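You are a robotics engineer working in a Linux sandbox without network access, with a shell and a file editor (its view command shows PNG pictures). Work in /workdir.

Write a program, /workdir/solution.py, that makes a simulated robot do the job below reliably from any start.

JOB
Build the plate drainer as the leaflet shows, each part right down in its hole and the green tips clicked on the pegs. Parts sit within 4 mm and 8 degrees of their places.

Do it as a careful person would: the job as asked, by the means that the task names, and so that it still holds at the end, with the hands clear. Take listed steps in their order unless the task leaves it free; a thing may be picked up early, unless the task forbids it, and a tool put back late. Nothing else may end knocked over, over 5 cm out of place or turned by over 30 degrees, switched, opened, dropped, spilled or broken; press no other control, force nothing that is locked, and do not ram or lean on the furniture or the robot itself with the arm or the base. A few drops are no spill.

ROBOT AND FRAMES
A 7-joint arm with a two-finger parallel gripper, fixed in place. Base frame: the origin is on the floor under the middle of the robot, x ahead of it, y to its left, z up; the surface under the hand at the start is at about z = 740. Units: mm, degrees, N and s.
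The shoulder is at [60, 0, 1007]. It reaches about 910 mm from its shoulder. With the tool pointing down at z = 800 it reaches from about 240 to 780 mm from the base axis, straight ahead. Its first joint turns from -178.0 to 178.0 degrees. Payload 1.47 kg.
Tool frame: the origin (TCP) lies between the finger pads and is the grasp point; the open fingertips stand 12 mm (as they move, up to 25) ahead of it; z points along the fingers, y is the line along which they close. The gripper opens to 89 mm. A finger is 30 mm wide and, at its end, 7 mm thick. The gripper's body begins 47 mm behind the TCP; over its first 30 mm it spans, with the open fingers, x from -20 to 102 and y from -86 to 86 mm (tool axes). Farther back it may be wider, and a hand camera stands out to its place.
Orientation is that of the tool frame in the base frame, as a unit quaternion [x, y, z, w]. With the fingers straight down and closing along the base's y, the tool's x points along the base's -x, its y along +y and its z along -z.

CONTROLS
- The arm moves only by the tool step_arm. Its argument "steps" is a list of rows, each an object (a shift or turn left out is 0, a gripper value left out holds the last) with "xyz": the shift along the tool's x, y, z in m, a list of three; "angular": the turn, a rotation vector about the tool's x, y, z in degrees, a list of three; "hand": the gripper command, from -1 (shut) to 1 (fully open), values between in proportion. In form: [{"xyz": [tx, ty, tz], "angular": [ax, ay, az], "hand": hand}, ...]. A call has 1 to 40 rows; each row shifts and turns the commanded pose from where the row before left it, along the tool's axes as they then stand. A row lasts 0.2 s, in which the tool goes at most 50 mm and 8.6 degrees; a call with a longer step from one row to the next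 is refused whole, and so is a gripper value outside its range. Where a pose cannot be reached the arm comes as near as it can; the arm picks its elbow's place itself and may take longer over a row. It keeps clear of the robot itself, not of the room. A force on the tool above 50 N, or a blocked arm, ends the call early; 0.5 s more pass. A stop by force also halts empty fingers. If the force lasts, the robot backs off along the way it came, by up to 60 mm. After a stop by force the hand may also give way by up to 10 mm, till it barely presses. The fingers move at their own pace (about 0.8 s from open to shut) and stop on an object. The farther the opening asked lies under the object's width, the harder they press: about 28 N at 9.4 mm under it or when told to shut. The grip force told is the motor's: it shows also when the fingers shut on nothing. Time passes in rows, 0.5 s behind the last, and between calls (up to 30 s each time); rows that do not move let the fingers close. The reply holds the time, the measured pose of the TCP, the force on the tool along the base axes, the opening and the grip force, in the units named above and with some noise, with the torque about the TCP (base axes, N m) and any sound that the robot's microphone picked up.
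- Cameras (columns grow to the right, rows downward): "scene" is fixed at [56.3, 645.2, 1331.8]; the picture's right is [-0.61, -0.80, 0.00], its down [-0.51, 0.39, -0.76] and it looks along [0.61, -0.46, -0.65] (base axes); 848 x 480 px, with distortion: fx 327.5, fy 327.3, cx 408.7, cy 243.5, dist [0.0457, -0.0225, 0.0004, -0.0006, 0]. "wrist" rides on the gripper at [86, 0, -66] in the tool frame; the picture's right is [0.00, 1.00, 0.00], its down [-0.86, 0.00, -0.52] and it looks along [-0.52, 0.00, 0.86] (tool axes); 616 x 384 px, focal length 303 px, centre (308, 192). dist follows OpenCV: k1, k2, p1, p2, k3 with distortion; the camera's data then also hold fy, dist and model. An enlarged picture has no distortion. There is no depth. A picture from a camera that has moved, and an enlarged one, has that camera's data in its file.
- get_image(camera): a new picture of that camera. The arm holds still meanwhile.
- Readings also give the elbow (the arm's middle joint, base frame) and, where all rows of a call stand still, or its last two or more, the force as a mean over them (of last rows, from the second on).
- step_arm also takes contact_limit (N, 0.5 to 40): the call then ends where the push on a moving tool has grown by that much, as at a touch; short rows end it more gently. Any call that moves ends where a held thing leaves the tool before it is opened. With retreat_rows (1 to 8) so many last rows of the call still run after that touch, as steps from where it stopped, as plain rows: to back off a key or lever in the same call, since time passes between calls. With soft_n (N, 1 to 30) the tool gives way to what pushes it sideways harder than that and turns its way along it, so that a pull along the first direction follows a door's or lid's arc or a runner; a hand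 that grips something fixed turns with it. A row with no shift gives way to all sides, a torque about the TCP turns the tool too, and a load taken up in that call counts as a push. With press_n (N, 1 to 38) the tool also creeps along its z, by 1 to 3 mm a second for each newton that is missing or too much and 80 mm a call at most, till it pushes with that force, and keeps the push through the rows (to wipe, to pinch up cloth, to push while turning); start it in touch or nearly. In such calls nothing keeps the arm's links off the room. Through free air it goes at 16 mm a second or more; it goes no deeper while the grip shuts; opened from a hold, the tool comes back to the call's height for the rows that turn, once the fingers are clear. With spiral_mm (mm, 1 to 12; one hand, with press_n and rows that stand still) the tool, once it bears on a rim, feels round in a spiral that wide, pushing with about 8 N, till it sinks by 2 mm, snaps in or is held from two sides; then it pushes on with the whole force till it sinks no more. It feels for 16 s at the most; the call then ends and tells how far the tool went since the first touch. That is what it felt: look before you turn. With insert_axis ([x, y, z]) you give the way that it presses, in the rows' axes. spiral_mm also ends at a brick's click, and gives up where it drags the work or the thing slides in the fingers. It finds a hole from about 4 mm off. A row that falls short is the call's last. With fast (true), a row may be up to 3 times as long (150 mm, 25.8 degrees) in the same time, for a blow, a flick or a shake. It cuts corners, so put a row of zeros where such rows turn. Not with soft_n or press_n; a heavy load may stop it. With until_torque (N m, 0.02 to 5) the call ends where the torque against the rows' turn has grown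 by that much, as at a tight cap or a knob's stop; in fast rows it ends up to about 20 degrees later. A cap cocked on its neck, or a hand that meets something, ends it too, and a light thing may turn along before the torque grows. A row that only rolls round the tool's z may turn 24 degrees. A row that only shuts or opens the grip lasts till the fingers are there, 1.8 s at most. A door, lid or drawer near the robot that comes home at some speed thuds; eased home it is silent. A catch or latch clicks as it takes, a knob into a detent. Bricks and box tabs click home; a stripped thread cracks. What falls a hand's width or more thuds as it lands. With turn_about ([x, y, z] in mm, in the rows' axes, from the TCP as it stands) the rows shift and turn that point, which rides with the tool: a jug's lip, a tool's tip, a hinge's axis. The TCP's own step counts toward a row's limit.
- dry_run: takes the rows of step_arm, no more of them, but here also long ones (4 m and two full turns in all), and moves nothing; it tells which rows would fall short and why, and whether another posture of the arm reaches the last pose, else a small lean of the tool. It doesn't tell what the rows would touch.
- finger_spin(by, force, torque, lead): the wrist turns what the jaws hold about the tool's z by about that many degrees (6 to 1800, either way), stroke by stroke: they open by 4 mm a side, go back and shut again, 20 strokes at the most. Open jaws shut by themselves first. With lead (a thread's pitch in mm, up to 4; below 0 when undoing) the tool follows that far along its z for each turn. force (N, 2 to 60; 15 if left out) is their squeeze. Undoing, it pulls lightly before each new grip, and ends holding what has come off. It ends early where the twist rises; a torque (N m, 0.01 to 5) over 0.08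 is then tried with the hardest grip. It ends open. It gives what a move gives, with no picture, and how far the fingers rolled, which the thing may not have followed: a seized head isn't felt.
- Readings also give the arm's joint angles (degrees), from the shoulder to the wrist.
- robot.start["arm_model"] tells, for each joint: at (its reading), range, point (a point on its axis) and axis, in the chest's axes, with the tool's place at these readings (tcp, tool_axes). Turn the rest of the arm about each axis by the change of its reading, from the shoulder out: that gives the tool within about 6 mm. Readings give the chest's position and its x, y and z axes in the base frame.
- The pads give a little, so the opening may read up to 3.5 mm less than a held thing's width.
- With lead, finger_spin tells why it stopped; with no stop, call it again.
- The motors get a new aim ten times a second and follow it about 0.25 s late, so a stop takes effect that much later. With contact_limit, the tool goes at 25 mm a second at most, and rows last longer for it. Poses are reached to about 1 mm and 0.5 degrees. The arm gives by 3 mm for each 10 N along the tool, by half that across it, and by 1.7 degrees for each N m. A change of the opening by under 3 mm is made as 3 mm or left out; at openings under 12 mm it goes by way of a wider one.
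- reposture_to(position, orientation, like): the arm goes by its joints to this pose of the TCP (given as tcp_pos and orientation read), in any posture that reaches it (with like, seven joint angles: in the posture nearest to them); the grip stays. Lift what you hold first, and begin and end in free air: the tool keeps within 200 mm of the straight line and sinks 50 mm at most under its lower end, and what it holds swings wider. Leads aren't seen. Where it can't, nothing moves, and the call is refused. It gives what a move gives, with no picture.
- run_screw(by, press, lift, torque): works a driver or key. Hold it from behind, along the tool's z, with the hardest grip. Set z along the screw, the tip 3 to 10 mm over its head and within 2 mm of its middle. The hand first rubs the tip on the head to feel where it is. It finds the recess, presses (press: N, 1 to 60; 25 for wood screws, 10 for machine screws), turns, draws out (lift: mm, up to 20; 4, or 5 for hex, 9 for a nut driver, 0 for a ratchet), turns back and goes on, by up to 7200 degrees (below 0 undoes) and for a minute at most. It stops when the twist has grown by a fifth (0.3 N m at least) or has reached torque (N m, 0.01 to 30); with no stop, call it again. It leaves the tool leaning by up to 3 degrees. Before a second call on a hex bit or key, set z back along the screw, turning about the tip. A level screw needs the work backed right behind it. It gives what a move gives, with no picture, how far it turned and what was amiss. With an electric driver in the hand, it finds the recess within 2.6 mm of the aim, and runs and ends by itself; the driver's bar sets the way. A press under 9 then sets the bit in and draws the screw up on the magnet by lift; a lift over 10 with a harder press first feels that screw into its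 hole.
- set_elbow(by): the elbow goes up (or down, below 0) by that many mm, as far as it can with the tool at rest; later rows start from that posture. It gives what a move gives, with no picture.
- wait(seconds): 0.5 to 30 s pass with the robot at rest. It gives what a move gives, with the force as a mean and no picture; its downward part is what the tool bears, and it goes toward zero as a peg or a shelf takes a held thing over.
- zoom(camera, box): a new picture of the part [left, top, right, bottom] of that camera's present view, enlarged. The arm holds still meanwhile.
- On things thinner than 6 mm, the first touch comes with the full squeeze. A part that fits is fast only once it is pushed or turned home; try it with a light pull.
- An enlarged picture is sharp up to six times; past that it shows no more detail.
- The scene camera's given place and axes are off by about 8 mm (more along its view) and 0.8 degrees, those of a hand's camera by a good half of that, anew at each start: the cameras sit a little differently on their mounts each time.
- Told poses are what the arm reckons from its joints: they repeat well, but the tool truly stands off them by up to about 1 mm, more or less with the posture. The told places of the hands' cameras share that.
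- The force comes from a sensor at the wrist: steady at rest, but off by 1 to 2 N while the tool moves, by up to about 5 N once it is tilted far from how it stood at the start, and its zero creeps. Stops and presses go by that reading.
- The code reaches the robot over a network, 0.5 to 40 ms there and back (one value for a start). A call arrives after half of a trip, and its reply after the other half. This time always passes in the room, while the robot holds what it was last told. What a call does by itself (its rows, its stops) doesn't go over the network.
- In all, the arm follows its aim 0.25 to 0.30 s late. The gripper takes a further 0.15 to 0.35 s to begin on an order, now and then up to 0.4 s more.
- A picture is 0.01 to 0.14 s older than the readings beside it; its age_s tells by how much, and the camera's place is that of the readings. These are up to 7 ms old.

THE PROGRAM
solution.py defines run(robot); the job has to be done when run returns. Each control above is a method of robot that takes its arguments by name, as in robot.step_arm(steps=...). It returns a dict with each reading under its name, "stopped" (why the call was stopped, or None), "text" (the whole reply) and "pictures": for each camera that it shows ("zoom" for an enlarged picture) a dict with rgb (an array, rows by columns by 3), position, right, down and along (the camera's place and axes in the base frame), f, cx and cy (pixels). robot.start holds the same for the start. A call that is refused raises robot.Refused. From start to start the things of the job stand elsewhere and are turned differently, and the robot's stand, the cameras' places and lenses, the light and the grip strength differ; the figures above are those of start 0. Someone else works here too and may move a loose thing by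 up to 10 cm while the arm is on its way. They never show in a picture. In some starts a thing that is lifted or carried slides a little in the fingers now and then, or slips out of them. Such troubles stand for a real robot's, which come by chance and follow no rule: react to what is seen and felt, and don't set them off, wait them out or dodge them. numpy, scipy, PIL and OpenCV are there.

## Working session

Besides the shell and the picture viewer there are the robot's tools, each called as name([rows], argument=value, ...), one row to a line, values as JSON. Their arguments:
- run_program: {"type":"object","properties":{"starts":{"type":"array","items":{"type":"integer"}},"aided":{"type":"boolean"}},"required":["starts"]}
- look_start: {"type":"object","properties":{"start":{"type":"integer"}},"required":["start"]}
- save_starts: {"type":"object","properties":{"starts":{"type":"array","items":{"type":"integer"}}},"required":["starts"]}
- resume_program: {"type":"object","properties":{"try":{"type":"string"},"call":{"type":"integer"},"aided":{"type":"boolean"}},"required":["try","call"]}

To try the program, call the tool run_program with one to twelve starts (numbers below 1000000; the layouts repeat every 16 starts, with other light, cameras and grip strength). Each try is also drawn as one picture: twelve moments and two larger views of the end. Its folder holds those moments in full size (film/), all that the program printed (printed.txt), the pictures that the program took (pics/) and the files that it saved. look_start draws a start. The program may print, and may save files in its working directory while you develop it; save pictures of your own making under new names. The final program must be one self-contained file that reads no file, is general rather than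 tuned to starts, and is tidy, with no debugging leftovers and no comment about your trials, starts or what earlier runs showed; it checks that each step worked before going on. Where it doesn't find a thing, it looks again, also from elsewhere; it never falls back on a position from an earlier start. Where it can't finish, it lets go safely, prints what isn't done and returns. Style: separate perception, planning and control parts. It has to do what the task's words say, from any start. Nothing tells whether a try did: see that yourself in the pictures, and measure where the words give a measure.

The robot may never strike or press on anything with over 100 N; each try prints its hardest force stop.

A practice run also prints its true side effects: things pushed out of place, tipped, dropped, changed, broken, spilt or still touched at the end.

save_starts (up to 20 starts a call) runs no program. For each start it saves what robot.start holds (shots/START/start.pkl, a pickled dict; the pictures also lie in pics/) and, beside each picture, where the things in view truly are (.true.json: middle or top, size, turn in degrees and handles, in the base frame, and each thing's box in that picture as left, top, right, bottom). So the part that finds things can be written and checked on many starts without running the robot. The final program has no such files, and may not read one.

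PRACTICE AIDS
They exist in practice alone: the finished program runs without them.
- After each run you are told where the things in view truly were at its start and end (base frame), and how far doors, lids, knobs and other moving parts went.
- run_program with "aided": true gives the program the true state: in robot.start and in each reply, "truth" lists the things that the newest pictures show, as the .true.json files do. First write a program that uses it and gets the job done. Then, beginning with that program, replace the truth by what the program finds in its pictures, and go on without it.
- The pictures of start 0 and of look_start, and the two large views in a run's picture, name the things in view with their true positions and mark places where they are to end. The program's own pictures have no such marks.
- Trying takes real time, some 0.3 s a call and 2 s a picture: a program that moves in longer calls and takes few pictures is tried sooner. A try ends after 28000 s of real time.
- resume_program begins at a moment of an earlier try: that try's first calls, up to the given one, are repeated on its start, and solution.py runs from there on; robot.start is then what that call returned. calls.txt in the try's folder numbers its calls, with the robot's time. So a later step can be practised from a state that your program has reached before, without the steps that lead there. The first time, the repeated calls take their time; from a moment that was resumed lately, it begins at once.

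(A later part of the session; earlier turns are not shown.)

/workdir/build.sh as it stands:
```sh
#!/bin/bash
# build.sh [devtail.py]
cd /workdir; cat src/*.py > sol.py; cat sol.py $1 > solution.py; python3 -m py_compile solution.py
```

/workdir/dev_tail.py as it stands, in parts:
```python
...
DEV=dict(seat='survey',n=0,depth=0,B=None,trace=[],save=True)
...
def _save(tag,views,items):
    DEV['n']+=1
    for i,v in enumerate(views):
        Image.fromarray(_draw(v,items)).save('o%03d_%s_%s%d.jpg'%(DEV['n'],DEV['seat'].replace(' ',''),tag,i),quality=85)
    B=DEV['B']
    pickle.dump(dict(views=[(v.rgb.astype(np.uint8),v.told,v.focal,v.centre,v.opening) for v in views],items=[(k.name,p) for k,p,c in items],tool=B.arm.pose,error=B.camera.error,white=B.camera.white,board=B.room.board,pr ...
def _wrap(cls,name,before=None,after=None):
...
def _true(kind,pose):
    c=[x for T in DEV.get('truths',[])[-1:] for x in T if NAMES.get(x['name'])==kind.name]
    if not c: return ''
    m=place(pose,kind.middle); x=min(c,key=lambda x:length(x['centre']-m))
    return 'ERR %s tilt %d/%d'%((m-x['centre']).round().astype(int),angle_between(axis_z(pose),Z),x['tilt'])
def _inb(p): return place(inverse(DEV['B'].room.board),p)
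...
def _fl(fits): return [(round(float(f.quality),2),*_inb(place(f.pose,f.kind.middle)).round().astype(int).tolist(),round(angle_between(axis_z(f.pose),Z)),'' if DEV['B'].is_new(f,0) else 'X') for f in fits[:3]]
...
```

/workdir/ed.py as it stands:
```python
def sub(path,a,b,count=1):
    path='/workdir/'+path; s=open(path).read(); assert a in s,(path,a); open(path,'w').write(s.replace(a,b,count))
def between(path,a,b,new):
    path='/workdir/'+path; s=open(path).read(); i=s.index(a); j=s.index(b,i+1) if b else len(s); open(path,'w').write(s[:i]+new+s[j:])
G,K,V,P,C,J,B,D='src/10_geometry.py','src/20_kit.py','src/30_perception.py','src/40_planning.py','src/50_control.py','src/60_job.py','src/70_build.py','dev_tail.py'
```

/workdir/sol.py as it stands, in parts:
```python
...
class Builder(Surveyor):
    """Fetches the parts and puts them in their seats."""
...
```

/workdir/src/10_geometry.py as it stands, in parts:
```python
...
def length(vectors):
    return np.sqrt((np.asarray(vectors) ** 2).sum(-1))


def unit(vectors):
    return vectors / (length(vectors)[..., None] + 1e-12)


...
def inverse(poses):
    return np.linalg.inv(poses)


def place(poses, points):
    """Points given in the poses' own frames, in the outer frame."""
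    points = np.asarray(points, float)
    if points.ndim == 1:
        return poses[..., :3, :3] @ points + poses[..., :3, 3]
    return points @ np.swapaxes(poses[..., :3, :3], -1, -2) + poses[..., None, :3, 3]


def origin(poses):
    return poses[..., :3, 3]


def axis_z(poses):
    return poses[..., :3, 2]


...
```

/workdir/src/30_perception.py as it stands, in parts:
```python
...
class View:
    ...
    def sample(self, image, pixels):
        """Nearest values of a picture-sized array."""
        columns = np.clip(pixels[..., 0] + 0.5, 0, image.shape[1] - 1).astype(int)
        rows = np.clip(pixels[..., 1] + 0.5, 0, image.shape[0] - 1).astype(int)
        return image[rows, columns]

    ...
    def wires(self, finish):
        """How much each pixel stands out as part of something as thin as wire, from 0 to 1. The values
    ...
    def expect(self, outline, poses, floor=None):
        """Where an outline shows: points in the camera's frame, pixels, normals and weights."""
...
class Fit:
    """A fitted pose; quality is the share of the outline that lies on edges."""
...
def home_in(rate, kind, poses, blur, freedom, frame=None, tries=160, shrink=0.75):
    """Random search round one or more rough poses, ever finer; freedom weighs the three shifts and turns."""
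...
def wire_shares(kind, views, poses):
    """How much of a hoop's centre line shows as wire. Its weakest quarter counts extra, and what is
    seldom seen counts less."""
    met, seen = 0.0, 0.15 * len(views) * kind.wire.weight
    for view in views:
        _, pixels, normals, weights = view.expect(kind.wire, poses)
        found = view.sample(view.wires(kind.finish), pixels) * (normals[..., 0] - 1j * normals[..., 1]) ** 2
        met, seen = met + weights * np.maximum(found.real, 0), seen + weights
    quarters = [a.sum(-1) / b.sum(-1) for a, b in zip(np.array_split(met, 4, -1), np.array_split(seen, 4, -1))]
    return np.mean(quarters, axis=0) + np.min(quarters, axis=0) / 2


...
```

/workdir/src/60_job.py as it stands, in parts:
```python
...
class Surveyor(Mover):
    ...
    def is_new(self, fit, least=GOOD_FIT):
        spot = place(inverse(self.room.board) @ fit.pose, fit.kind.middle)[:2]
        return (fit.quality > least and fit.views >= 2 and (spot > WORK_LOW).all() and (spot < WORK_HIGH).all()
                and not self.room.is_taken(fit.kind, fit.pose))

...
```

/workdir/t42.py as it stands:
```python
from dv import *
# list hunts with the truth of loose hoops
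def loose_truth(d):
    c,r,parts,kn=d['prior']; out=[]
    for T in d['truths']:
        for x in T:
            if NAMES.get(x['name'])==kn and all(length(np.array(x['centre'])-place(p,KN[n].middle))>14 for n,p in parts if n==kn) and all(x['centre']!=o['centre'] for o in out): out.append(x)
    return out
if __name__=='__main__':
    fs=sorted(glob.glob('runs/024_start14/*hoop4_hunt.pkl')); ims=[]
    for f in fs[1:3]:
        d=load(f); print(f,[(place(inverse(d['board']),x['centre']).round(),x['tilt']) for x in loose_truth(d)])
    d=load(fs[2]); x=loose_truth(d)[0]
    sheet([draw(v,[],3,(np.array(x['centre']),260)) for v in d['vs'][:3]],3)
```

```bash
cd /workdir && cat src/50_control.py; cat dev_tail.py; cat mkdev.py
```

```text
# =============================================================================
# Control
# =============================================================================

GIVE = 0.7  # mm that the arm yields to each newton, pressing down


class Arm:
    """Moves the tool and the fingers, and keeps track of the commanded pose."""

    def __init__(self, robot):
        self.robot, self.reply = robot, robot.start
        self.aim, self.snaps, self.unloaded = self.pose, 0, 0.0

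    @property
    def pose(self):
        pose = shift(self.reply["tcp_pos"])
        pose[:3, :3] = Rotation.from_quat(self.reply["orientation"]).as_matrix()
        return pose

    @property
    def opening(self):
        return self.reply["width"]

    def step(self, rows, **options):
        self.reply = self.robot.step_arm(steps=rows, **options)
        self.snaps += "snap" in (self.reply.get("heard") or "")
        return not self.reply["stopped"]

    def is_at(self, goal):
        miss = inverse(goal) @ self.pose
        return length(origin(miss)) < 4 and length(turn_of(miss)) < 2

    def follow(self, poses, **options):
        """Goes through the poses; False if something stopped the arm."""
        moves = inverse(np.concatenate([self.aim[None], poses[:-1]])) @ poses
        rows = [{"xyz": (origin(move) / 1000).tolist(), "angular": turn_of(move).tolist()} for move in moves]
        for first in range(0, len(rows), 40):
            if not self.step(rows[first:first + 40], **options):
                self.aim = self.pose
                return False
        # The commanded pose isn't told; lean the reckoning of it toward the readings.
        miss = inverse(poses[-1]) @ self.pose
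        share = 0.3 if length(origin(miss)) < 1.5 else 1.0
        self.aim = poses[-1] @ shift(share * origin(miss)) @ turn(share * turn_of(miss))
        return True

    def move(self, goal, step=45.0, **options):
        return self.follow(straight(self.aim, goal, step), **options)

    def reposture(self, goal, joints):
        """Takes the posture nearest to these joint angles, if the arm can."""
        try:
            self.reply = self.robot.reposture_to(position=origin(goal).tolist(), like=joints.tolist(),
                                                 orientation=Rotation.from_matrix(goal[:3, :3]).as_quat().tolist())
        except self.robot.Refused:
            self.reply = self.robot.set_elbow(by=200)
        self.aim = self.pose

    def tare(self):
        self.unloaded = self.reply["wrist_force"][2]

    def press(self, force, way):
        """Creeps down till the tool pushes with the force or has gone at least that way."""
        level, axis = self.pose[2, 3], self.aim[:3, :3].T @ -Z
        for _ in range(4):
            free = self.step([{}] * int(np.clip(5 + way / 2.5, 6, 40)), insert_axis=axis.tolist(),
                             press_n=float(np.clip(force + self.unloaded, 1, 38)))
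            push = self.reply["wrist_force"][2] - self.unloaded
            if not free or push > 0.75 * force or level - self.pose[2, 3] > way:
                break
        self.aim = shift((self.pose[2, 3] - GIVE * max(0.0, push) - self.aim[2, 3]) * Z) @ self.aim

    def ease(self):
        """Takes the push off, and with it the bend that it has put into the arm."""
        self.press(1.5, 5.0)

    def grip(self, opening):
        self.step([{"hand": float(np.clip(2 * opening / WIDEST - 1, -1, 1))}])
        return self.opening


class Lost(Trouble):
    """A part isn't where it was thought to be."""

    def __init__(self, part):
        super().__init__(f"the {part.kind.name} was lost")
        self.part = part


class Mover:
    """Moves the hand through the room, with or without a part in it."""

    def __init__(self, robot):
        self.arm = Arm(robot)
        self.kinematics = Kinematics(robot.start)
        self.room = Room(self.kinematics, TABLE_GUESS)
        self.held = self.grasp = self.in_tool = None

    @property
    def held_pose(self):
        return self.arm.pose @ self.in_tool

    def check_hold(self):
        if self.held and self.arm.reply["stopped"]:
            self.arm.grip(0.0)
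        if self.held and self.arm.opening < 0.7 * self.grasp.width:
            part, self.held = self.held, None
            part.pose = self.held_pose
            raise Lost(part)

    def carry(self, goal, step=45.0, **options):
        """A short straight move with a part in the fingers."""
        self.arm.move(goal, step, **options)
        self.check_hold()

    def follow_route(self, goal):
        arm = self.arm
        twist, wrist = self.kinematics.twist(arm.aim), -arm.reply["joint angles"][6]
        legs = self.room.route(arm.aim, wrist + wrap(twist - wrist), goal, arm.opening, self.held, self.in_tool)
        for leg in legs or ():
            arm.follow(leg)
            self.check_hold()
            if not arm.is_at(leg[-1]):
                return False
        return legs is not None

    def straighten(self, allowed):
        """The upper arm winds round as the arm works. Past the allowed angle it is unwound, high over the table."""
        kinematics = self.kinematics
        if abs(self.arm.reply["joint angles"][2]) > allowed:
            above = shift(kinematics.shoulder) @ turn(Z, kinematics.bearing(self.arm.aim)) @ shift((430, 0, 80)) @ DOWN
            if not self.follow_route(above):
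                self.arm.move(shift((above[2, 3] - self.arm.aim[2, 3]) * Z) @ self.arm.aim)
            self.arm.reposture(above, kinematics.solve(above[None])[0][0])
            self.check_hold()

    def try_travel(self, goal):
        """Goes to the goal round all that is in the way; False if the arm finds no way."""
        if self.held is None:
            self.straighten(75)
        if self.follow_route(goal):
            return True
        self.straighten(0)
        return self.follow_route(goal)

    def travel(self, goal):
        if not self.try_travel(goal):
            raise Trouble("the hand finds no way to its goal")


class Camera:
    """The camera on the hand."""

    def __init__(self, robot, arm):
        self.robot, self.arm = robot, arm
        self.error, self.white = np.eye(4), np.ones(3, np.float32)
        self.whole = View(robot.start["pictures"]["wrist"], self, arm.opening)

    def look(self):
        return View(self.robot.get_image(camera="wrist")["pictures"]["wrist"], self, self.arm.opening)

    def look_at(self, points, margin):
        """An enlarged picture that holds the points and margin mm round them."""
        local = place(inverse(self.arm.pose @ CAMERA_IN_TOOL @ self.error), points)
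        pixels, rim = self.whole.pixels(local), margin * self.whole.focal / np.maximum(local[:, 2:], 30)
        size = np.array(self.whole.rgb.shape[1::-1], float)
        low, high = np.clip((pixels - rim).min(0), 0, size), np.clip((pixels + rim).max(0), 0, size)
        share = max(((high - low) / size).max(), 1 / 6)
        if share > 0.9:
            return self.look()
        corner = np.clip((low + high - size * share) / 2, 0, size * (1 - share))
        reply = self.robot.zoom(camera="wrist", box=[round(v) for v in (*corner, *(corner + size * share))])
        return View(reply["pictures"]["zoom"], self, self.arm.opening)




import pickle,time,traceback
from PIL import Image
np.set_printoptions(precision=2,suppress=True,linewidth=170)
DEV=dict(seat='survey',n=0,depth=0,B=None,trace=[],save=True)
class Rec:
    def __init__(s,robot): s.r=robot; s.start=robot.start; s.Refused=robot.Refused; s.n=0
    def __getattr__(s,n):
        def f(**k):
            r=getattr(s.r,n)(**k); s.n+=1; DEV['call']=s.n
            if r.get('truth') is not None and r.get('pictures'):
                T=r['truth']; T=T.get('things',T) if isinstance(T,dict) else T; DEV['truths']=DEV.get('truths',[])[-2:]+[T]
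            if 'tcp_pos' in r:
                extra=[l for l in r['text'].split('\n') if l.split(':')[0] not in('stops so far','t','tcp_pos','orientation','wrist_force','mean force','torque','width','gripper_force','joint angles','elbow','chest position','chest axes',"joints allow a turn about the tool's z of")]
                DEV['trace'].append((s.n,DEV['seat'],k,{a:b for a,b in r.items() if a not in('pictures','truth')}))
                if extra or r['stopped']: print('   #%d'%s.n,r['t'],extra,r['tcp_pos'],r['wrist_force'],r['width'])
            return r
        return f
def _draw(view,items):
    im=cv2.resize(view.rgb.astype(np.uint8),None,fx=2,fy=2,interpolation=cv2.INTER_CUBIC)
    for kind,pose,col in items:
        _,px,n,w=view.expect(kind.outline,pose)
        for p in px[w>0]: cv2.circle(im,(int(round(2*p[0]+.5)),int(round(2*p[1]+.5))),1,col,-1)
    return im
def _save(tag,views,items):
    DEV['n']+=1
    for i,v in enumerate(views):
        Image.fromarray(_draw(v,items)).save('o%03d_%s_%s%d.jpg'%(DEV['n'],DEV['seat'].replace(' ',''),tag,i),quality=85)
    B=DEV['B']
    pickle.dump(dict(views=[(v.rgb.astype(np.uint8),v.told,v.focal,v.centre,v.opening) for v in views],items=[(k.name,p) for k,p,c in items],tool=B.arm.pose,error=B.camera.error,white=B.camera.white,board=B.room.board,prior=DEV.get('prior'),truths=DEV.get('truths')),open('o%03d_%s_%s.pkl'%(DEV['n'],DEV['seat'].replace(' ',''),tag),'wb'))
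def _wrap(cls,name,before=None,after=None):
    f=getattr(cls,name)
    def g(s,*a,**k):
        st=before(s,*a,**k) if before else None
        try: r=f(s,*a,**k)
        except Trouble as e:
            print('   !',name,repr(e)); raise
        if after: after(s,r,st,*a,**k)
        return r
    setattr(cls,name,g)
NAMES={'cutlery pot':'pot','pot drain insert':'insert','peg tip':'tip','glass peg':'peg','tall plate hoop':'tall hoop','low saucer hoop':'low hoop'}
def _true(kind,pose):
    c=[x for T in DEV.get('truths',[])[-1:] for x in T if NAMES.get(x['name'])==kind.name]
    if not c: return ''
    m=place(pose,kind.middle); x=min(c,key=lambda x:length(x['centre']-m))
    return 'ERR %s tilt %d/%d'%((m-x['centre']).round().astype(int),angle_between(axis_z(pose),Z),x['tilt'])
def _inb(p): return place(inverse(DEV['B'].room.board),p)
_refine=refine
def refine(kind,views,*a,**k):
    f=_refine(kind,views,*a,**k); DEV['last']=(f,views); return f
def _seat(s,seat): DEV['seat']=seat.name; print('==',seat.name,'t',s.arm.reply['t'],'#',DEV.get('call'))
_wrap(Builder,'fill',_seat)
def _surveyed(s,r,st):
    print('board',origin(s.room.board),round(heading(s.room.board[:3,0]),2),'cam',origin(s.camera.error),turn_of(s.camera.error),{k.name:s.missing(k) for k in KIT if s.missing(k)})
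    print([(p.kind.name[:3],*_inb(p.middle).round().astype(int).tolist(),round(angle_between(axis_z(p.pose),Z))) for p in s.room.parts if not p.in_holder])
_wrap(Builder,'survey',None,_surveyed)
_wrap(Planner,'plan',lambda s,*a:time.process_time(),lambda s,r,st,*a:print('  plan %.1f lean %.0f twist %.0f grasp %d stop %s cpu %.1f'%(r.cost,angle_between(axis_z(r.tool),-Z),s.room.kinematics.twist(r.tool),s.part.kind.grasps.index(r.grasp),None if r.stopover is None else _inb(place(r.stopover,s.part.kind.middle)).round(),time.process_time()-st) if r.grasp else '  no plan'))
_confirm=Builder.confirm
def _conf(s,part):
    p0=part.pose
    try: return _confirm(s,part)
    finally:
        f,views=DEV['last']; DEV['prior']=p0; _save('pick',views,[(f.kind,f.pose,(255,0,0))])
        print('  confirm q %.2f moved'%f.quality,place(f.pose,f.kind.middle)-place(p0,f.kind.middle),'tilt %.1f'%angle_between(axis_z(f.pose),Z))
Builder.confirm=_conf
def _inhand(s,r,st,views,*a):
    d=s.in_tool@inverse(st); DEV['hand']=r; DEV['prior']=s.arm.pose@st
    print('  inhand q %.2f foot'%r.quality,origin(s.in_tool)-origin(st),'rot',turn_of(d),'w',s.arm.opening)
_wrap(Builder,'look_in_hand',lambda s,*a:s.in_tool,_inhand)
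def _mouth(s,r,st,seat,views):
    f=DEV['bearer']; DEV['mouth']=r; h=DEV['hand']
    print('  mouth q %.2f'%f.quality,origin(r)-origin(st),'tilt %.1f'%angle_between(axis_z(f.pose),Z))
    _save('seat',views,[(h.kind,h.pose,(255,0,0)),(f.kind,f.pose,(0,0,255))])
_wrap(Builder,'look_at_mouth',lambda s,seat,v:s.mouth_of(seat),_mouth)
_wrap(Builder,'fit_bearer',lambda s,*a:DEV.update(quiet=1),lambda s,r,*a:DEV.update(bearer=r,quiet=0))
def _pressed(s,r,st,force,*a,**k):
    B=DEV['B']
    if force>1.6 and B.held and 'mouth' in DEV:
        feet=lambda T:place(inverse(DEV['mouth'])@T@B.in_tool,B.held.kind.feet)
        f0,f1=feet(st[0]),feet(s.pose); ref=np.abs(B.held.kind.feet)*np.sign(f0)*(1,0,0)
        print('  press %g #%d from'%(force,DEV['call']),(f0-ref).round(1).tolist(),'to',(f1-ref).round(1).tolist(),'F',s.reply['wrist_force'],'dt %.1f'%(s.reply['t']-st[1]))
_wrap(Arm,'press',lambda s,*a,**k:(s.pose,s.reply['t']),_pressed)
_wrap(Builder,'relocate',lambda s,p:print('  relocate',p.kind.name,_inb(p.middle).round()),lambda s,r,st,p:print('  ->',s.room.parts[-1].kind.name,_inb(s.room.parts[-1].middle).round(),round(angle_between(axis_z(s.room.parts[-1].pose),Z)),'missing',s.missing(p.kind),_true(s.room.parts[-1].kind,s.room.parts[-1].pose)))
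_wrap(Builder,'take',None,lambda s,r,st,*a:r or print('  take: no room'))
_wrap(Builder,'try_travel',None,lambda s,r,st,g:r or print('  NOWAY',_inb(origin(g)).round())); _wrap(Builder,'track_board',lambda s,v:s.room.board,lambda s,r,st,v:r and print('  BOARD moved',origin(inverse(st)@s.room.board),turn_of(inverse(st)@s.room.board)[2])); _wrap(Builder,'check_hold'); _wrap(Arm,'reposture',lambda s,*a:s.reply['joint angles'],lambda s,r,st,*a:print('  reposture',st[:3],'->',s.reply['joint angles'][:3]))
_wrap(Builder,'follow_route',None,lambda s,r,st,g:r or print('  SHORT',origin(inverse(g)@s.arm.pose).round(),turn_of(inverse(g)@s.arm.pose).round(),s.arm.reply['joint angles']))
_wrap(Builder,'click_with_fingertips',None,lambda s,r,st,*a:print('  fingertips',r))
_fis=fit_in_seat
def fit_in_seat(kind,views,home,*a):
    f=_fis(kind,views,home,*a)
    if DEV.get('quiet'): return f
    DEV['prior']=home; a[-1] and _save('check',views,[(kind,f.pose,(255,0,0))])
    print('  check q %.2f off'%f.quality,place(inverse(home)@f.pose,kind.middle)-kind.middle,'tilt %.1f'%angle_between(axis_z(f.pose),Z)); return f
_wrap(Builder,'hunt',lambda s,k,n:print('  hunt',k.name,_inb(n).round()))
def _fl(fits): return [(round(float(f.quality),2),*_inb(place(f.pose,f.kind.middle)).round().astype(int).tolist(),round(angle_between(axis_z(f.pose),Z)),'' if DEV['B'].is_new(f,0) else 'X') for f in fits[:3]]
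def _spotted(s,r,st,kind,views,*a): DEV['flat']=r; DEV['views']=views
_wrap(Builder,'spot_parts',None,_spotted)
def _askew(s,r,st,kind,views,centre,radius):
    print('    flat',_fl(DEV['flat']),'askew',_fl(r)); DEV['prior']=(centre,radius,[(p.kind.name,p.pose) for p in s.room.parts],kind.name)
    _save('hunt',views,[(f.kind,f.pose,c) for fs,c in((DEV['flat'],(255,0,0)),(r,(0,0,255))) for f in [f for f in fs if s.is_new(f,0.45)][:1]])
_wrap(Builder,'spot_askew',None,_askew)
def _insp(s,r,st,p,*a):
    print('  inspect %.2f'%r,'flat',_fl(DEV['flat'][:1]),'askew',_fl([DEV['last'][0]]),axis_z(inverse(s.room.board)@p.pose),_true(p.kind,p.pose)); _save('inspect',DEV['views'],[(p.kind,p.pose,(255,0,0))])
_wrap(Builder,'inspect',None,_insp)
_init=Builder.__init__
def _binit(s,robot): _init(s,robot); DEV['B']=s
Builder.__init__=_binit
_run=run
def _dump(s,seat):
    R=s.room
    pickle.dump(dict(board=R.board,level=R.table_level,parts=[(p.kind.name,p.pose,p.seat and p.seat.name) for p in R.parts],supports=[(x.pose,x.low,x.high) for x in R.supports],fixtures=[(x.pose,x.low,x.high) for x in R.fixtures],error=s.camera.error,white=s.camera.white,call=DEV.get('call'),start={k:v for k,v in s.start.items() if k!='pictures'}),open('state_%s.pkl'%seat.name.replace(' ',''),'wb'))
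_wrap(Builder,'fill',_dump)
def run(robot):
    t=time.process_time()
    import sys,io
    out=sys.stdout; sys.stdout=buf=io.StringIO()
    try: _run(Rec(robot))
    except Exception: print(traceback.format_exc()[-1500:])
    sys.stdout=out; open('log.txt','w').write(buf.getvalue())
    L=buf.getvalue().split('\n'); print(*[l[:130] for l in L if not l.startswith(('  ','==','board','[','DROP'))][-4:],DEV['seat'],{w:sum(w in l for l in L) for w in('relocate','SHORT','no room','fingertips','press 4 ','press 7 ','check q','snap','DROP','FAILED','left the','NOWAY','BOARD') if any(w in l for l in L)})
    print('cpu %.0f'%(time.process_time()-t),'calls',DEV.get('call'))
    pickle.dump(DEV['trace'],open('trace.pkl','wb'))
"""mkdev.py [resume=run:seat[:lost]] [drops=all|hoop,peg..] [seed=N] [upto=seatname] [extra=file] -> solution.py for practice"""
import sys,base64,os,pickle
o=dict(a.split('=') for a in sys.argv[1:])
os.system('./build.sh dev_tail.py')
s='\nOPT=%r\n'%o
if 'resume' in o:
    run,seat,*lost=o['resume'].split(':')
    b=open(f'runs/{run}/state_{seat}.pkl','rb').read(); print('call',pickle.loads(b)['call'])
    s+='import base64\nST=pickle.loads(base64.b64decode(%r))\n'%base64.b64encode(b)+'''
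_init2=Builder.__init__
def _rinit(s,robot):
    st=dict(ST['start']); st.update(robot.set_elbow(by=0.1) if 'tcp_pos' not in robot.start else robot.start); st['pictures']=robot.get_image(camera='wrist')['pictures']; st['arm_model']=ST['start']['arm_model']; robot.start=st
    _init2(s,robot); R=s.room; KN={k.name:k for k in KIT}
    R.board,R.table_level=ST['board'],ST['level']; R.parts=[Part(KN[n],p) for n,p,_ in ST['parts']]
    R.supports=[Slab(*x) for x in ST['supports']]; R.fixtures=[Slab(*x) for x in ST['fixtures']]
    old=[f for f in R.fixtures if abs(f.high[0]-57)<.1]
    if old:
        R.fixtures=[f for f in R.fixtures if f not in old]; ps=np.array([f.pose for f in old]); R.supports.append(Slab(shift((*origin(ps).mean(0)[:2],R.table_level+10))@turn(Z,heading(ps[:,:3,0].mean(0))),(*-RACK_HALF,0),(*RACK_HALF,16)))
    s.camera.error,s.camera.white=ST['error'],ST['white']
    for p,(n,_,name) in zip(R.parts,ST['parts']):
        if name: p.seat=[x for x in s.to_do if x.name==name][0]; p.seat.part=p
    s.survey=lambda:None
    lost=OPT['resume'].split(':')[2:]
    if lost:
        def survey():
            DEV['seat']='lost'; kind=[x for x in s.to_do if x.part is None][0].kind
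            p=min([p for p in R.parts if p.kind is kind and p.seat is None],key=lambda p:length((p.middle-origin(s.arm.pose))[:2]) if lost[0]=='near' else length(p.middle-origin(R.board)))
            p.pose=shift((origin(s.arm.pose)-p.middle)*(1,1,0))@p.pose; s.relocate(p)
        s.survey=survey
Builder.__init__=_rinit
'''
s+='''
_fill=Builder.fill
def _fill2(s,seat):
    if DEV.get('done') or seat.part or seat.kind in DEV.setdefault('skip',[]) or (seat.host and not seat.host.part): return
    if OPT.get('keep'):
        try: _fill(s,seat)
        except Trouble as e:
            print('FAILED',seat.name,e); DEV['skip'].append(seat.kind); DEV['done']=len(DEV['skip'])>=int(OPT['keep']); s.withdraw()
    else: _fill(s,seat)
    if seat.name.replace(' ','')==OPT.get('upto'): DEV['done']=True
Builder.fill=_fill2
'''
if 'drops' in o:
    s+='''
_way=Room.way_out; _follow=Arm.follow; _legs=Room.route
def _way2(s,*a):
    rng=DEV.setdefault('rng',np.random.default_rng(int(OPT.get('seed',0))+int(abs(s.board[0,3])*1000))); name=DEV['seat']
    if name not in DEV.setdefault('dropped',[]) and (OPT['drops']=='all' or any(name.replace(' ','').startswith(k) for k in OPT['drops'].split(','))):
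        DEV['dropped'].append(name)
        if rng.random()<float(OPT.get('p',1)): DEV['arm']='early' if rng.random()<float(OPT.get('early',.65)) else 'any'
    return _way(s,*a)
def _legs2(s,*a):
    legs=_legs(s,*a)
    how=DEV.pop('arm',None) if legs else None
    if how: DEV['left']=int(DEV['rng'].integers(0,min(sum(map(len,legs)),5 if how=='early' else 99)))
    return legs
def _follow2(s,poses,**k):
    if 'left' not in DEV: return _follow(s,poses,**k)
    n=DEV.pop('left')
    if n>=len(poses): DEV['left']=n-len(poses); return _follow(s,poses,**k)
    step=s.step; B=DEV['B']
    def st(rows,**k):
        rows[max(0,n-2)]['hand']=min(1,2*(B.grasp.width+8)/WIDEST-1); return step(rows,**k)
    s.step=st; _follow(s,poses[:n+1],**k); del s.step
    s.step([{}]*3); print('DROP',DEV['seat'],_inb(origin(s.pose)).round()); s.grip(0.0); return False
Room.way_out=_way2; Room.route=_legs2; Arm.follow=_follow2
'''
if 'extra' in o: s+=open(o['extra']).read()
open('solution.py','a').write(s)
```

```bash
cd /workdir && cat > tmp/e1.py <<'E'
from ed import *
between(V,'def wire_shares','def in_colour','''def wire_evidence(kind, view, poses):
    """For each sample of a hoop's centre line: how much of it shows as wire, and how much would be in sight.
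    Edge on, any straight line would pass for a hoop, so such a view counts little."""
    _, pixels, normals, weights = view.expect(kind.wire, poses)
    found = view.sample(view.wires(kind.finish), pixels) * (normals[..., 0] - 1j * normals[..., 1]) ** 2
    facing = abs((unit(origin(view.pose) - place(poses, kind.middle)) * poses[..., :3, 1]).sum(-1))
    weights = weights * np.clip(facing / EDGE, 0.1, 1)[..., None]
    return weights * np.maximum(found.real, 0), weights


def wire_shares(kind, views, poses):
    """How much of a hoop's centre line shows as wire. Its weakest quarter counts extra, and what is
    seldom seen counts less."""
    met, seen = np.sum([wire_evidence(kind, view, poses) for view in views], axis=0)
    seen += SELDOM * len(views) * kind.wire.weight
    quarters = [a.sum(-1) / b.sum(-1) for a, b in zip(np.array_split(met, 4, -1), np.array_split(seen, 4, -1))]
    return np.mean(quarters, axis=0) + np.min(quarters, axis=0) / 2


def fit_wires(kind, views, guesses, freedom=(1, 1, 1, 1, 1, 1)):
    """Fits a hoop's centre line from each guess, as shiny wire may show no clear edges; the best first."""
    poses = home_in(lambda trials, _: wire_shares(kind, views, trials), kind, guesses, 12.0, np.divide(freedom, 3),
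                    tries=max(50, 400 // len(guesses)), shrink=0.85)
    shown = sum(wire_evidence(kind, view, poses)[0].sum(-1) > 0.15 * kind.wire.weight.sum() for view in views)
    fits = [Fit(kind, *values) for values in zip(poses, wire_shares(kind, views, poses), shown)]
    return sorted(fits, key=lambda fit: -fit.quality)


EDGE, SELDOM = 0.4, 0.15


''')
E
PYTHONPATH=. python3 tmp/e1.py && ./build.sh && cat dv.py | head -40 && time python3 t50.py
```

```text
import json,glob,pickle,os,time,sys
import numpy as np,cv2
from PIL import Image
from sol import *
np.set_printoptions(precision=2,suppress=True,linewidth=150)
class Cam:
    def __init__(s,error=None,white=None):
        s.error=np.eye(4) if error is None else error; s.white=np.ones(3,np.float32) if white is None else white
def pic(png):
    j=json.load(open(png[:-4]+'.json')); j=dict(j); j['rgb']=np.array(Image.open(png).convert('RGB')); return j
def mkview(t,cam):
    rgb,told,f,c,op=t
    return View(dict(rgb=rgb,right=told[:3,0],down=told[:3,1],along=told[:3,2],position=told[:3,3],f=f,cx=c[0]+.5,cy=c[1]+.5),cam,op)
def survey(path):
    d=pickle.load(open(path,'rb')); cam=Cam(d['error'],d['white'])
    return d['board'],cam,[mkview(t,cam) for t in d['views']]
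def draw(view,items,scale=2,crop=None,floor=None):
    im=cv2.resize(view.rgb.astype(np.uint8),None,fx=scale,fy=scale,interpolation=cv2.INTER_CUBIC)
    for kind,pose,col in items:
        _,px,n,w=view.expect(kind.outline,pose,floor)
        for p in px[w>0]:
            q=((p+.5)*scale-.5); cv2.circle(im,(int(round(q[0])),int(round(q[1]))),0 if scale<3 else 1,col,-1)
    if crop is not None:
        c=(view.project(crop[0])+.5)*scale; r=crop[1]
        im=cv2.getRectSubPix(im,(2*r,2*r),(float(c[0]),float(c[1])))
    return im
def sheet(ims,cols,out='tmp/m.png'):
    h=max(i.shape[0] for i in ims); w=max(i.shape[1] for i in ims); rows=(len(ims)+cols-1)//cols
    S=np.zeros((rows*h,cols*w,3),np.uint8)
    for k,i in enumerate(ims): S[k//cols*h:k//cols*h+i.shape[0],k%cols*w:k%cols*w+i.shape[1]]=i
    Image.fromarray(S).save(out)
NAMES={'cutlery pot':'pot','pot drain insert':'insert','peg tip':'tip','glass peg':'peg','tall plate hoop':'tall hoop','low saucer hoop':'low hoop'}
def truth(st):
    t=json.load(open(glob.glob(f'shots/{st%16}/pics/*scene.true.json')[0]))
    t=t.get('things',t) if isinstance(t,dict) else t
    return [(NAMES[x['name']],np.array(x['centre']),x['tilt'],x['yaw']) for x in t if x['name'] in NAMES]
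def nearest(st,kind,pose):
    m=place(pose,kind.middle); c=[(length(x[1]-m),m-x[1],x[2]) for x in truth(st) if x[0]==kind.name]
    return min(c,key=lambda a:a[0])[1:] if c else None
def offline(st,path=None,cls=None):
tall hoop 49 present 29 first 23 t 2.5 true [0.53 0.65 0.68 0.79] err [3.39 6.4 ] false [0.42 0.42 0.42 0.46 0.62 0.75]
  miss ('12/o116', 165, []) ('12/o124', 143, []) ('14/o030', 90, []) ('14/o061', 197, []) ('3/o049_', 4, []) ('6/o029_', 35, [])
low hoop 23 present 13 first 11 t 1.8 true [0.51 0.65 0.69 0.74] err [2.4  3.62] false [0.26 0.26 0.28 0.29 0.32 0.32]
  miss ('12/o146', 28, []) ('12/o149', 2, [])
real	2m45.504s
user	3m0.408s
sys	0m8.139s
```

```bash
cd /workdir && cat t51.py t48.py t42.py
```

```text
from t50 import *
L=[]
for f,parts,off in pickle.load(open('tmp/hunts.pkl','rb')):
    d=load(f); c,r,_,kn=d['prior']; k=KN[kn]; S=surveyor(f,d,parts); S.follow_leans=lambda *a:None
    for x in distinct(S,S.spot_strays(k,d['vs'],c,r)):
        m=place(x.pose,k.middle)
        if min([length(m-y['centre']) for y in loose_truth(d)],default=99)>30:
            seen=[(v.expect(k.wire,x.pose)[3].sum()/k.wire.weight.sum()).round(2) for v in S.unexplained(d['vs'])]
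            L.append((x.quality,f,kn,x.pose,place(inverse(d['board']),m).round(),round(angle_between(axis_z(x.pose),Z)),np.array(seen))); break
L.sort(key=lambda a:-a[0]); ims=[]
for q,f,kn,p,m,t,seen in L[:10]: print('%.2f'%q,f[14:21],kn,m,t,seen)
for q,f,kn,p,m,t,seen in L[:6]:
    for v in load(f)['vs']:
        im=v.rgb.astype(np.uint8); P=v.project(place(p,KN[kn].wire.point))
        for a in P: cv2.circle(im,(round(a[0]),round(a[1])),0,(255,0,0),-1)
        c=P.mean(0); ims.append(cv2.getRectSubPix(im,(190,190),(float(np.clip(c[0],95,520)),float(np.clip(c[1],95,288)))))
sheet(ims,6)
from t46 import *
data=[];seen={}
for f in sorted(glob.glob('runs/024_*/*hoop?_hunt.pkl')):
    d=load(f); c,r,parts,kn=d['prior']; k=KN[kn]; vs=d['vs']
    if len(vs)<2: continue
    tr=[x for x in loose_truth(d) if x['tilt']>12 and length((x['centre']-c)[:2])<r]
    key=(f.split('/')[1],kn,str([x['centre'] for x in tr]) if tr else str(c.round(-2)))
    seen[key]=seen.get(key,0)+1
    if seen[key]>(2 if tr else 1): continue
    P=[Part(KN[n],p) for n,p in parts]
    for p in P:
        if p.in_holder and not p.kind.round and length(p.middle-c)<r+80:
            fit=fit_in_holder(p.kind,vs,p.pose); p.pose=fit.pose if fit.quality>.6 else p.pose
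    data.append((f,[(p.kind.name,p.pose) for p in P],[length((x['centre']-c)[:2]) for x in tr]))
pickle.dump(data,open('tmp/hunts.pkl','wb'))
from dv import *
# list hunts with the truth of loose hoops
def loose_truth(d):
    c,r,parts,kn=d['prior']; out=[]
    for T in d['truths']:
        for x in T:
            if NAMES.get(x['name'])==kn and all(length(np.array(x['centre'])-place(p,KN[n].middle))>14 for n,p in parts if n==kn) and all(x['centre']!=o['centre'] for o in out): out.append(x)
    return out
if __name__=='__main__':
    fs=sorted(glob.glob('runs/024_start14/*hoop4_hunt.pkl')); ims=[]
    for f in fs[1:3]:
        d=load(f); print(f,[(place(inverse(d['board']),x['centre']).round(),x['tilt']) for x in loose_truth(d)])
    d=load(fs[2]); x=loose_truth(d)[0]
    sheet([draw(v,[],3,(np.array(x['centre']),260)) for v in d['vs'][:3]],3)
```

```bash
cd /workdir && sed -i 's/L\[:6\]/L[:4]/; s/L\[:10\]/L[:5]/' t51.py && python3 t51.py
```

```text
0.75 12/o116 tall hoop [-103. -506.  -26.] 79 [0.73 0.39 0.3 ]
0.62 12/o028 tall hoop [ 90. 265. -29.] 83 [0.73 0.48 0.06]
0.46 12/o036 tall hoop [149. 117.  -4.] 70 [0.69 0.55 0.57]
0.42 14/o057 tall hoop [163. 109.  -2.] 107 [0.86 0.55 0.27]
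0.42 6/o049_ tall hoop [121. 209.  42.] 82 [0.73 0.01 0.52]
```

View /workdir/tmp/m.png

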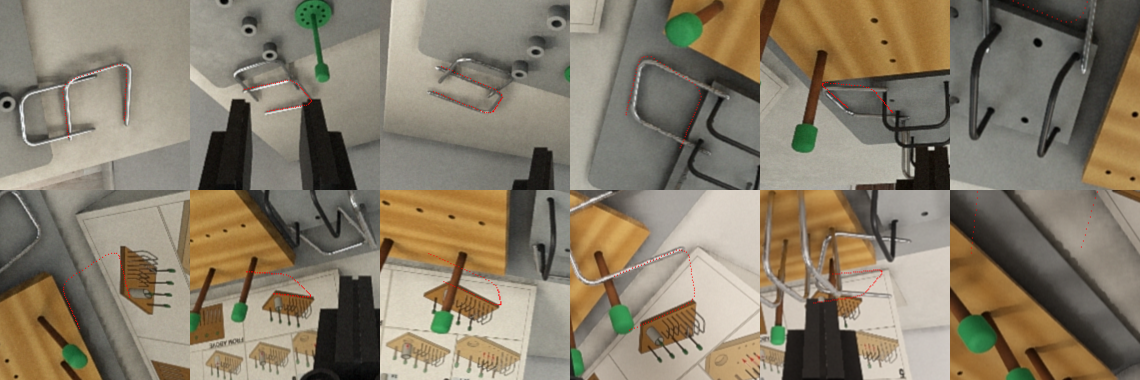

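```bash
cd /workdir && cat > tmp/e2.py <<'E'
from ed import *
sub(V,'''EDGE, SELDOM = 0.4, 0.15


''','')
sub(V,'facing / EDGE','facing / 0.4'); sub(V,'SELDOM * len','0.15 * len')
between(D,'def _spotted','_init=Builder.__init__','''_wrap(Builder,'look_from_round',None,lambda s,r,*a,**k:DEV.update(views=r))
_fw=fit_wires
def fit_wires(kind,views,*a,**k):
    f=_fw(kind,views,*a,**k); DEV['last']=(f[0],views); return f
def _askew(s,r,st,kind,views,centre,radius):
    out=[]
    for f in r:
        if all(length(place(f.pose,kind.middle)-place(o.pose,kind.middle))>15 for o in out): out.append(f)
    print('    strays',len(views),_fl(out)); DEV['prior']=(centre,radius,[(p.kind.name,p.pose) for p in s.room.parts],kind.name)
    _save('hunt',views,[(f.kind,f.pose,(255,0,0)) for f in [f for f in r if s.is_new(f,0.45)][:1]])
_wrap(Builder,'spot_strays',None,_askew)
def _insp(s,r,st,p,*a):
    DEV['prior']=(st,0,[(q.kind.name,q.pose) for q in s.room.parts if q is not p],p.kind.name)
    print('  inspect %.2f'%r,_inb(p.middle).round(),axis_z(inverse(s.room.board)@p.pose),_true(p.kind,p.pose)); _save('inspect',DEV['views'],[(p.kind,p.pose,(255,0,0))])
_wrap(Builder,'inspect',lambda s,p,*a:p.pose,_insp)
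''')
E
PYTHONPATH=. python3 tmp/e2.py && cat lf.sh lg.sh && grep -h "^DROP\|^  -> \|BOARD\|FAILED\|left the\|^== hoop\|no room\|no plan\|#.*\(force\|block\|thud\)" runs/024_start14/log.txt | cut -c1-170 | head -70
```

```text
#!/bin/bash
# lf.sh run : only the seats with incidents
python3 - "$@" <<'P'
import sys,re
t=open(f'runs/{sys.argv[1]}/log.txt').read()
for b in t.split('\n== ')[1:]:
    name=b.split(' t ')[0].replace(' ','')
    if (len(sys.argv)>2 and name in sys.argv[2:]) or (len(sys.argv)==2 and re.search('DROP|relocate|FAILED|left the|BOARD',b)):
        L=[l for l in b.split('\n') if not re.match(r'   ! (check_hold|follow_route|travel|fill)|  reposture|  relocate|  hunt',l) and 'snap' not in l and 'thud' not in l]
        if len(sys.argv)==2: L=[l for l in L if not re.match(r'  (press|check q|inhand|mouth|confirm|inspect|plan)|    flat',l)]
        L=[re.sub(' +',' ',l.replace(", ''",'').replace('the commanded pose','').replace('the force on the tool changed by as much as was asked','contact'))[:int(__import__('os').environ.get('W',130))] for l in L]
        n=int(__import__('os').environ.get('N',14)); print('==','\n'.join(L[:n])+('\n ...(%d) '%len(L)+L[-1] if len(L)>n else ''))
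P
#!/bin/bash
# lg.sh run from to  : compact log
sed -n "/== $2/,/== ${3:-zzz}/p" runs/$1/log.txt | grep -v "^   ! \(check_hold\|follow_route\|travel\|fill\)\|^  File\|^    [a-z~^]*[(.:~^]\|^  relocate" | sed 's/np.float64//g; s/  */ /g; s/the commanded pose is now the measured one//' | cut -c1-${W:-210}
== hoop 1 t 340.8 # 215
DROP hoop 1 [-11. 271. 180.]
  -> tall hoop [-12. 423.  32.] 4 missing 0 ERR [-5  4  3] tilt 3/9
  no plan
== hoop 2 t 544.2 # 306
  take: no room
== hoop 3 t 595.0 # 330
== hoop 4 t 624.1 # 350
  -> tall hoop [ 11. 222.  22.] 82 missing 0 ERR [0 0 1] tilt 81/82
DROP hoop 4 [-30. 181. 184.]
  -> tall hoop [-40. 115.  37.] 0 missing 1 ERR [0 1 0] tilt 0/0
FAILED hoop 4 no tall hoop could be found
== hoop 5 t 1368.8 # 648
   #657 1390.2 ['heard: thud'] [224.2, 448.5, 986.0] [0.7, 0.0, 0.6] 14.0
DROP hoop 5 [-25. 113. 211.]
  -> tall hoop [-40. 115.  37.] 0 missing 1 ERR [ 3 -2  0] tilt 0/5
   #947 2041.2 ['heard: thud'] [317.3, 549.5, 920.7] [0.5, 0.4, -0.5] 5.5
   #948 2043.9 ['heard: thud'] [71.6, 486.4, 922.7] [0.4, -0.5, -1.1] 5.9
   #951 2048.3 ["stopped in row 4: the force on the tool changed by as much as was asked; the commanded pose now lies on the row's line, as far along as the tool got"] [7
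  BOARD moved [ 16.25 -11.56   0.08] -6.1361211755940275
  -> low hoop [-169.  206.  -21.] 89 missing 0 ERR [ -36 -134  -34] tilt 89/9
   #994 2150.8 ["stopped in row 3: the force on the tool changed by as much as was asked; the commanded pose now lies on the row's line, as far along as the tool got"] [5
  -> low hoop [  71. -252.  -23.] 89 missing 0 ERR [ 342 -312  -21] tilt 89/88
   #1060 2301.3 ["stopped in row 3: the force on the tool changed by as much as was asked; the commanded pose now lies on the row's line, as far along as the tool got"] [
  -> low hoop [  28. -244.  -21.] 91 missing 0 ERR [ 303 -332  -20] tilt 90/88
  -> low hoop [  15. -239.  -20.] 95 missing 0 ERR [ 290 -337  -19] tilt 94/88
  -> low hoop [  35. -252.  -21.] 88 missing 0 ERR [ 314 -334  -19] tilt 87/88
FAILED hoop 5 hoop 5 could not be put in
```

```bash
cd /workdir && python3 mkdev.py drops=hoop p=0.6 seed=1 upto=hoop7 keep=1 && python3 -m py_compile solution.py
```

```text
(no output)
```

run_program(starts=[3,5,12,14], aided=true)

```text
start 3: the program ran to its end; ended at 1273 s after 661 calls; force stops 0; side effects: drainer hoop4 on the floor; picture: runs/025_start3/film.png
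truly, at the start (base frame, mm): tall plate hoop middle [128.0, 635.0, 804.0], turned -45.0 degrees; tall plate hoop middle [175.0, 589.0, 804.0], turned -45.0 degrees; tall plate hoop middle [198.0, 565.0, 804.0], turned -45.0 degrees; tall plate hoop middle [245.0, 519.0, 804.0], turned -45.0 degrees; low saucer hoop middle [154.0, 610.0, 788.0], turned -45.0 degrees; low saucer hoop middle [224.0, 540.0, 788.0], turned -45.0 degrees; low saucer hoop middle [271.0, 493.0, 788.0], turned -45.0 degrees; glass peg middle [548.0, 152.0, 807.0], turned -45.0 degrees; glass peg middle [588.0, 112.0, 807.0], turned -45.0 degrees; glass peg middle [627.0, 73.0, 807.0], turned -45.0 degrees; glass peg middle [667.0, 33.0, 807.0], turned -45.0 degrees; cutlery pot middle [854.0, 239.0, 768.0], turned 127.0 degrees; pot drain insert middle [662.0, 194.0, 809.0], turned 133.0 degrees; peg tip middle [552.0, 100.0, 761.0], turned 32.0 degrees; peg tip middle [501.0, 23.0, 761.0], turned 26.0 degrees; peg tip middle [519.0, -39.0, 749.0], turned -41.0 degrees
truly, at the end (base frame, mm): tall plate hoop middle [338.0, 384.0, 812.0], turned -45.0 degrees; tall plate hoop middle [363.0, 358.0, 812.0], turned -45.0 degrees; tall plate hoop middle [319.0, 403.0, 812.0], turned -45.0 degrees; tall plate hoop middle [300.0, 422.0, 812.0], turned -45.0 degrees; low saucer hoop middle [374.0, 186.0, 3.0], turned 90.0 degrees; low saucer hoop middle [404.0, 319.0, 796.0], turned -44.0 degrees; low saucer hoop middle [382.0, 340.0, 796.0], turned 135.0 degrees; glass peg middle [391.0, 483.0, 815.0], turned -58.0 degrees; glass peg middle [447.0, 426.0, 815.0], turned 71.0 degrees; glass peg middle [504.0, 369.0, 815.0], turned 141.0 degrees; glass peg middle [561.0, 313.0, 815.0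], turned -98.0 degrees; cutlery pot middle [854.0, 239.0, 768.0], turned 127.0 degrees; pot drain insert middle [662.0, 194.0, 809.0], turned 133.0 degrees; peg tip middle [391.0, 483.0, 872.0], turned 123.0 degrees; peg tip middle [447.0, 427.0, 872.0], turned -153.0 degrees; peg tip middle [561.0, 313.0, 871.0], turned 151.0 degrees
FAILED hoop 7 no low hoop could be found The plate drainer is built.  hoop 7 {'relocate': 4, 'press 4 ': 10, 'press 7 ': 4, 'check q': 28, 'snap': 4, 'DROP': 4, 'FAILED': 1}
cpu 205 calls 661

start 5: the program ran to its end; ended at 1116 s after 620 calls; force stops 0; side effects: none; picture: runs/025_start5/film.png
truly, at the start (base frame, mm): tall plate hoop middle [440.0, 558.0, 804.0], turned -90.0 degrees; tall plate hoop middle [440.0, 492.0, 804.0], turned -90.0 degrees; tall plate hoop middle [440.0, 459.0, 804.0], turned -90.0 degrees; tall plate hoop middle [440.0, 393.0, 804.0], turned -90.0 degrees; low saucer hoop middle [440.0, 522.0, 788.0], turned -90.0 degrees; low saucer hoop middle [440.0, 423.0, 788.0], turned -90.0 degrees; low saucer hoop middle [440.0, 357.0, 788.0], turned -90.0 degrees; glass peg middle [395.0, -80.0, 807.0], turned -90.0 degrees; glass peg middle [395.0, -136.0, 807.0], turned -90.0 degrees; glass peg middle [395.0, -192.0, 807.0], turned -90.0 degrees; glass peg middle [395.0, -248.0, 807.0], turned -90.0 degrees; cutlery pot middle [507.0, -186.0, 797.0], turned 89.0 degrees; pot drain insert middle [594.0, -136.0, 809.0], turned -162.0 degrees; peg tip middle [312.0, 0.0, 761.0], turned 146.0 degrees; peg tip middle [357.0, -101.0, 761.0], turned 135.0 degrees; peg tip middle [272.0, -202.0, 761.0], turned -18.0 degrees
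truly, at the end (base frame, mm): tall plate hoop middle [411.0, 199.0, 812.0], turned -90.0 degrees; tall plate hoop middle [411.0, 233.0, 812.0], turned -90.0 degrees; tall plate hoop middle [411.0, 260.0, 812.0], turned -90.0 degrees; tall plate hoop middle [410.0, 286.0, 812.0], turned 90.0 degrees; low saucer hoop middle [410.0, 140.0, 796.0], turned -90.0 degrees; low saucer hoop middle [410.0, 110.0, 796.0], turned -90.0 degrees; low saucer hoop middle [410.0, 170.0, 796.0], turned 90.0 degrees; glass peg middle [518.0, 265.0, 815.0], turned 49.0 degrees; glass peg middle [518.0, 185.0, 815.0], turned 102.0 degrees; glass peg middle [518.0, 105.0, 815.0], turned 20.0 degrees; glass peg middle [518.0, 25.0, 815.0], turned 15.0 degrees; cutlery pot middle [507.0, -186.0, 797.0], turned 88.0 degrees; pot drain insert middle [594.0, -136.0, 809.0], turned -162.0 degrees; peg tip middle [518.0, 265.0, 872.0], turned -177.0 degrees; peg tip middle [518.0, 185.0, 872.0], turned 156.0 degrees; peg tip middle [518.0, 105.0, 872.0], turned 45.0 degrees
The plate drainer is built.  hoop 7 {'relocate': 5, 'press 4 ': 12, 'press 7 ': 4, 'check q': 30, 'snap': 4, 'DROP': 5}
cpu 171 calls 620

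start 12: the program ran to its end; ended at 868 s after 480 calls; force stops 0; side effects: drainer hoop0 on the floor; picture: runs/025_start12/film.png
truly, at the start (base frame, mm): tall plate hoop middle [490.0, 558.0, 804.0], turned -90.0 degrees; tall plate hoop middle [490.0, 492.0, 804.0], turned -90.0 degrees; tall plate hoop middle [490.0, 459.0, 804.0], turned -90.0 degrees; tall plate hoop middle [490.0, 393.0, 804.0], turned -90.0 degrees; low saucer hoop middle [490.0, 522.0, 788.0], turned -90.0 degrees; low saucer hoop middle [490.0, 423.0, 788.0], turned -90.0 degrees; low saucer hoop middle [490.0, 357.0, 788.0], turned -90.0 degrees; glass peg middle [445.0, -80.0, 807.0], turned -90.0 degrees; glass peg middle [445.0, -136.0, 807.0], turned -90.0 degrees; glass peg middle [445.0, -192.0, 807.0], turned -90.0 degrees; glass peg middle [445.0, -248.0, 807.0], turned -90.0 degrees; cutlery pot middle [574.0, -86.0, 797.0], turned -73.0 degrees; pot drain insert middle [528.0, -221.0, 809.0], turned -179.0 degrees; peg tip middle [392.0, -118.0, 761.0], turned 93.0 degrees; peg tip middle [408.0, -163.0, 761.0], turned 163.0 degrees; peg tip middle [352.0, -198.0, 761.0], turned -153.0 degrees
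truly, at the end (base frame, mm): tall plate hoop middle [460.0, 227.0, 812.0], turned -90.0 degrees; tall plate hoop middle [461.0, 260.0, 812.0], turned -90.0 degrees; tall plate hoop middle [460.0, 293.0, 812.0], turned -90.0 degrees; low saucer hoop middle [490.0, 522.0, 788.0], turned -90.0 degrees; low saucer hoop middle [490.0, 423.0, 788.0], turned -90.0 degrees; low saucer hoop middle [490.0, 353.0, 788.0], turned -90.0 degrees; glass peg middle [568.0, 265.0, 815.0], turned 57.0 degrees; glass peg middle [568.0, 185.0, 815.0], turned 46.0 degrees; glass peg middle [568.0, 105.0, 815.0], turned 64.0 degrees; glass peg middle [568.0, 25.0, 815.0], turned 90.0 degrees; cutlery pot middle [574.0, -86.0, 797.0], turned -73.0 degrees; pot drain insert middle [528.0, -221.0, 809.0], turned -179.0 degrees; peg tip middle [568.0, 265.0, 872.0], turned -105.0 degrees; peg tip middle [568.0, 185.0, 871.0], turned 72.0 degrees; peg tip middle [568.0, 105.0, 871.0], turned -28.0 degrees; peg tip middle [568.0, 25.0, 872.0], turned 131.0 degrees
FAILED hoop 4 no tall hoop could be found The plate drainer is built.  hoop 4 {'relocate': 2, 'press 4 ': 7, 'press 7 ': 4, 'check q': 22, 'snap': 4, 'DROP': 2, 'FAILED': 1}
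cpu 122 calls 479

start 14: the program ran to its end; ended at 901 s after 463 calls; force stops 0; side effects: none; picture: runs/025_start14/film.png
truly, at the start (base frame, mm): tall plate hoop middle [22.0, 671.0, 804.0], turned -45.0 degrees; tall plate hoop middle [69.0, 624.0, 804.0], turned -45.0 degrees; tall plate hoop middle [92.0, 601.0, 804.0], turned -45.0 degrees; tall plate hoop middle [139.0, 554.0, 804.0], turned -45.0 degrees; low saucer hoop middle [48.0, 645.0, 788.0], turned -45.0 degrees; low saucer hoop middle [118.0, 575.0, 788.0], turned -45.0 degrees; low saucer hoop middle [165.0, 528.0, 788.0], turned -45.0 degrees; glass peg middle [442.0, 187.0, 807.0], turned -45.0 degrees; glass peg middle [482.0, 148.0, 807.0], turned -45.0 degrees; glass peg middle [521.0, 108.0, 807.0], turned -45.0 degrees; glass peg middle [561.0, 69.0, 807.0], turned -45.0 degrees; cutlery pot middle [564.0, 311.0, 797.0], turned -128.0 degrees; pot drain insert middle [633.0, 217.0, 809.0], turned -72.0 degrees; peg tip middle [351.0, 175.0, 761.0], turned -51.0 degrees; peg tip middle [386.0, 71.0, 761.0], turned -140.0 degrees; peg tip middle [482.0, 100.0, 761.0], turned 120.0 degrees
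truly, at the end (base frame, mm): tall plate hoop middle [528.0, 216.0, 753.0], turned 112.0 degrees; tall plate hoop middle [215.0, 436.0, 812.0], turned -45.0 degrees; tall plate hoop middle [230.0, 419.0, 812.0], turned -45.0 degrees; tall plate hoop middle [194.0, 457.0, 812.0], turned -45.0 degrees; low saucer hoop middle [48.0, 645.0, 788.0], turned -45.0 degrees; low saucer hoop middle [117.0, 575.0, 788.0], turned -45.0 degrees; low saucer hoop middle [165.0, 528.0, 788.0], turned -45.0 degrees; glass peg middle [285.0, 526.0, 819.0], turned -90.0 degrees; glass peg middle [342.0, 467.0, 816.0], turned -180.0 degrees; glass peg middle [398.0, 405.0, 815.0], turned -32.0 degrees; glass peg middle [455.0, 348.0, 815.0], turned 38.0 degrees; cutlery pot middle [564.0, 311.0, 797.0], turned -128.0 degrees; pot drain insert middle [633.0, 217.0, 809.0], turned -72.0 degrees; peg tip middle [285.0, 535.0, 875.0], turned -137.0 degrees; peg tip middle [342.0, 474.0, 871.0], turned 121.0 degrees; peg tip middle [398.0, 405.0, 872.0], turned 27.0 degrees
FAILED hoop 4 the hand finds no way to its goal The plate drainer is built.  hoop 4 {'relocate': 5, 'SHORT': 5, 'press 4 ': 8, 'press 7 ': 4, 'check q': 22, 'snap': 4, 'DROP': 2, 'FAILED': 1, 'left the': 2, 'NOWAY': 1}
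cpu 263 calls 463
```

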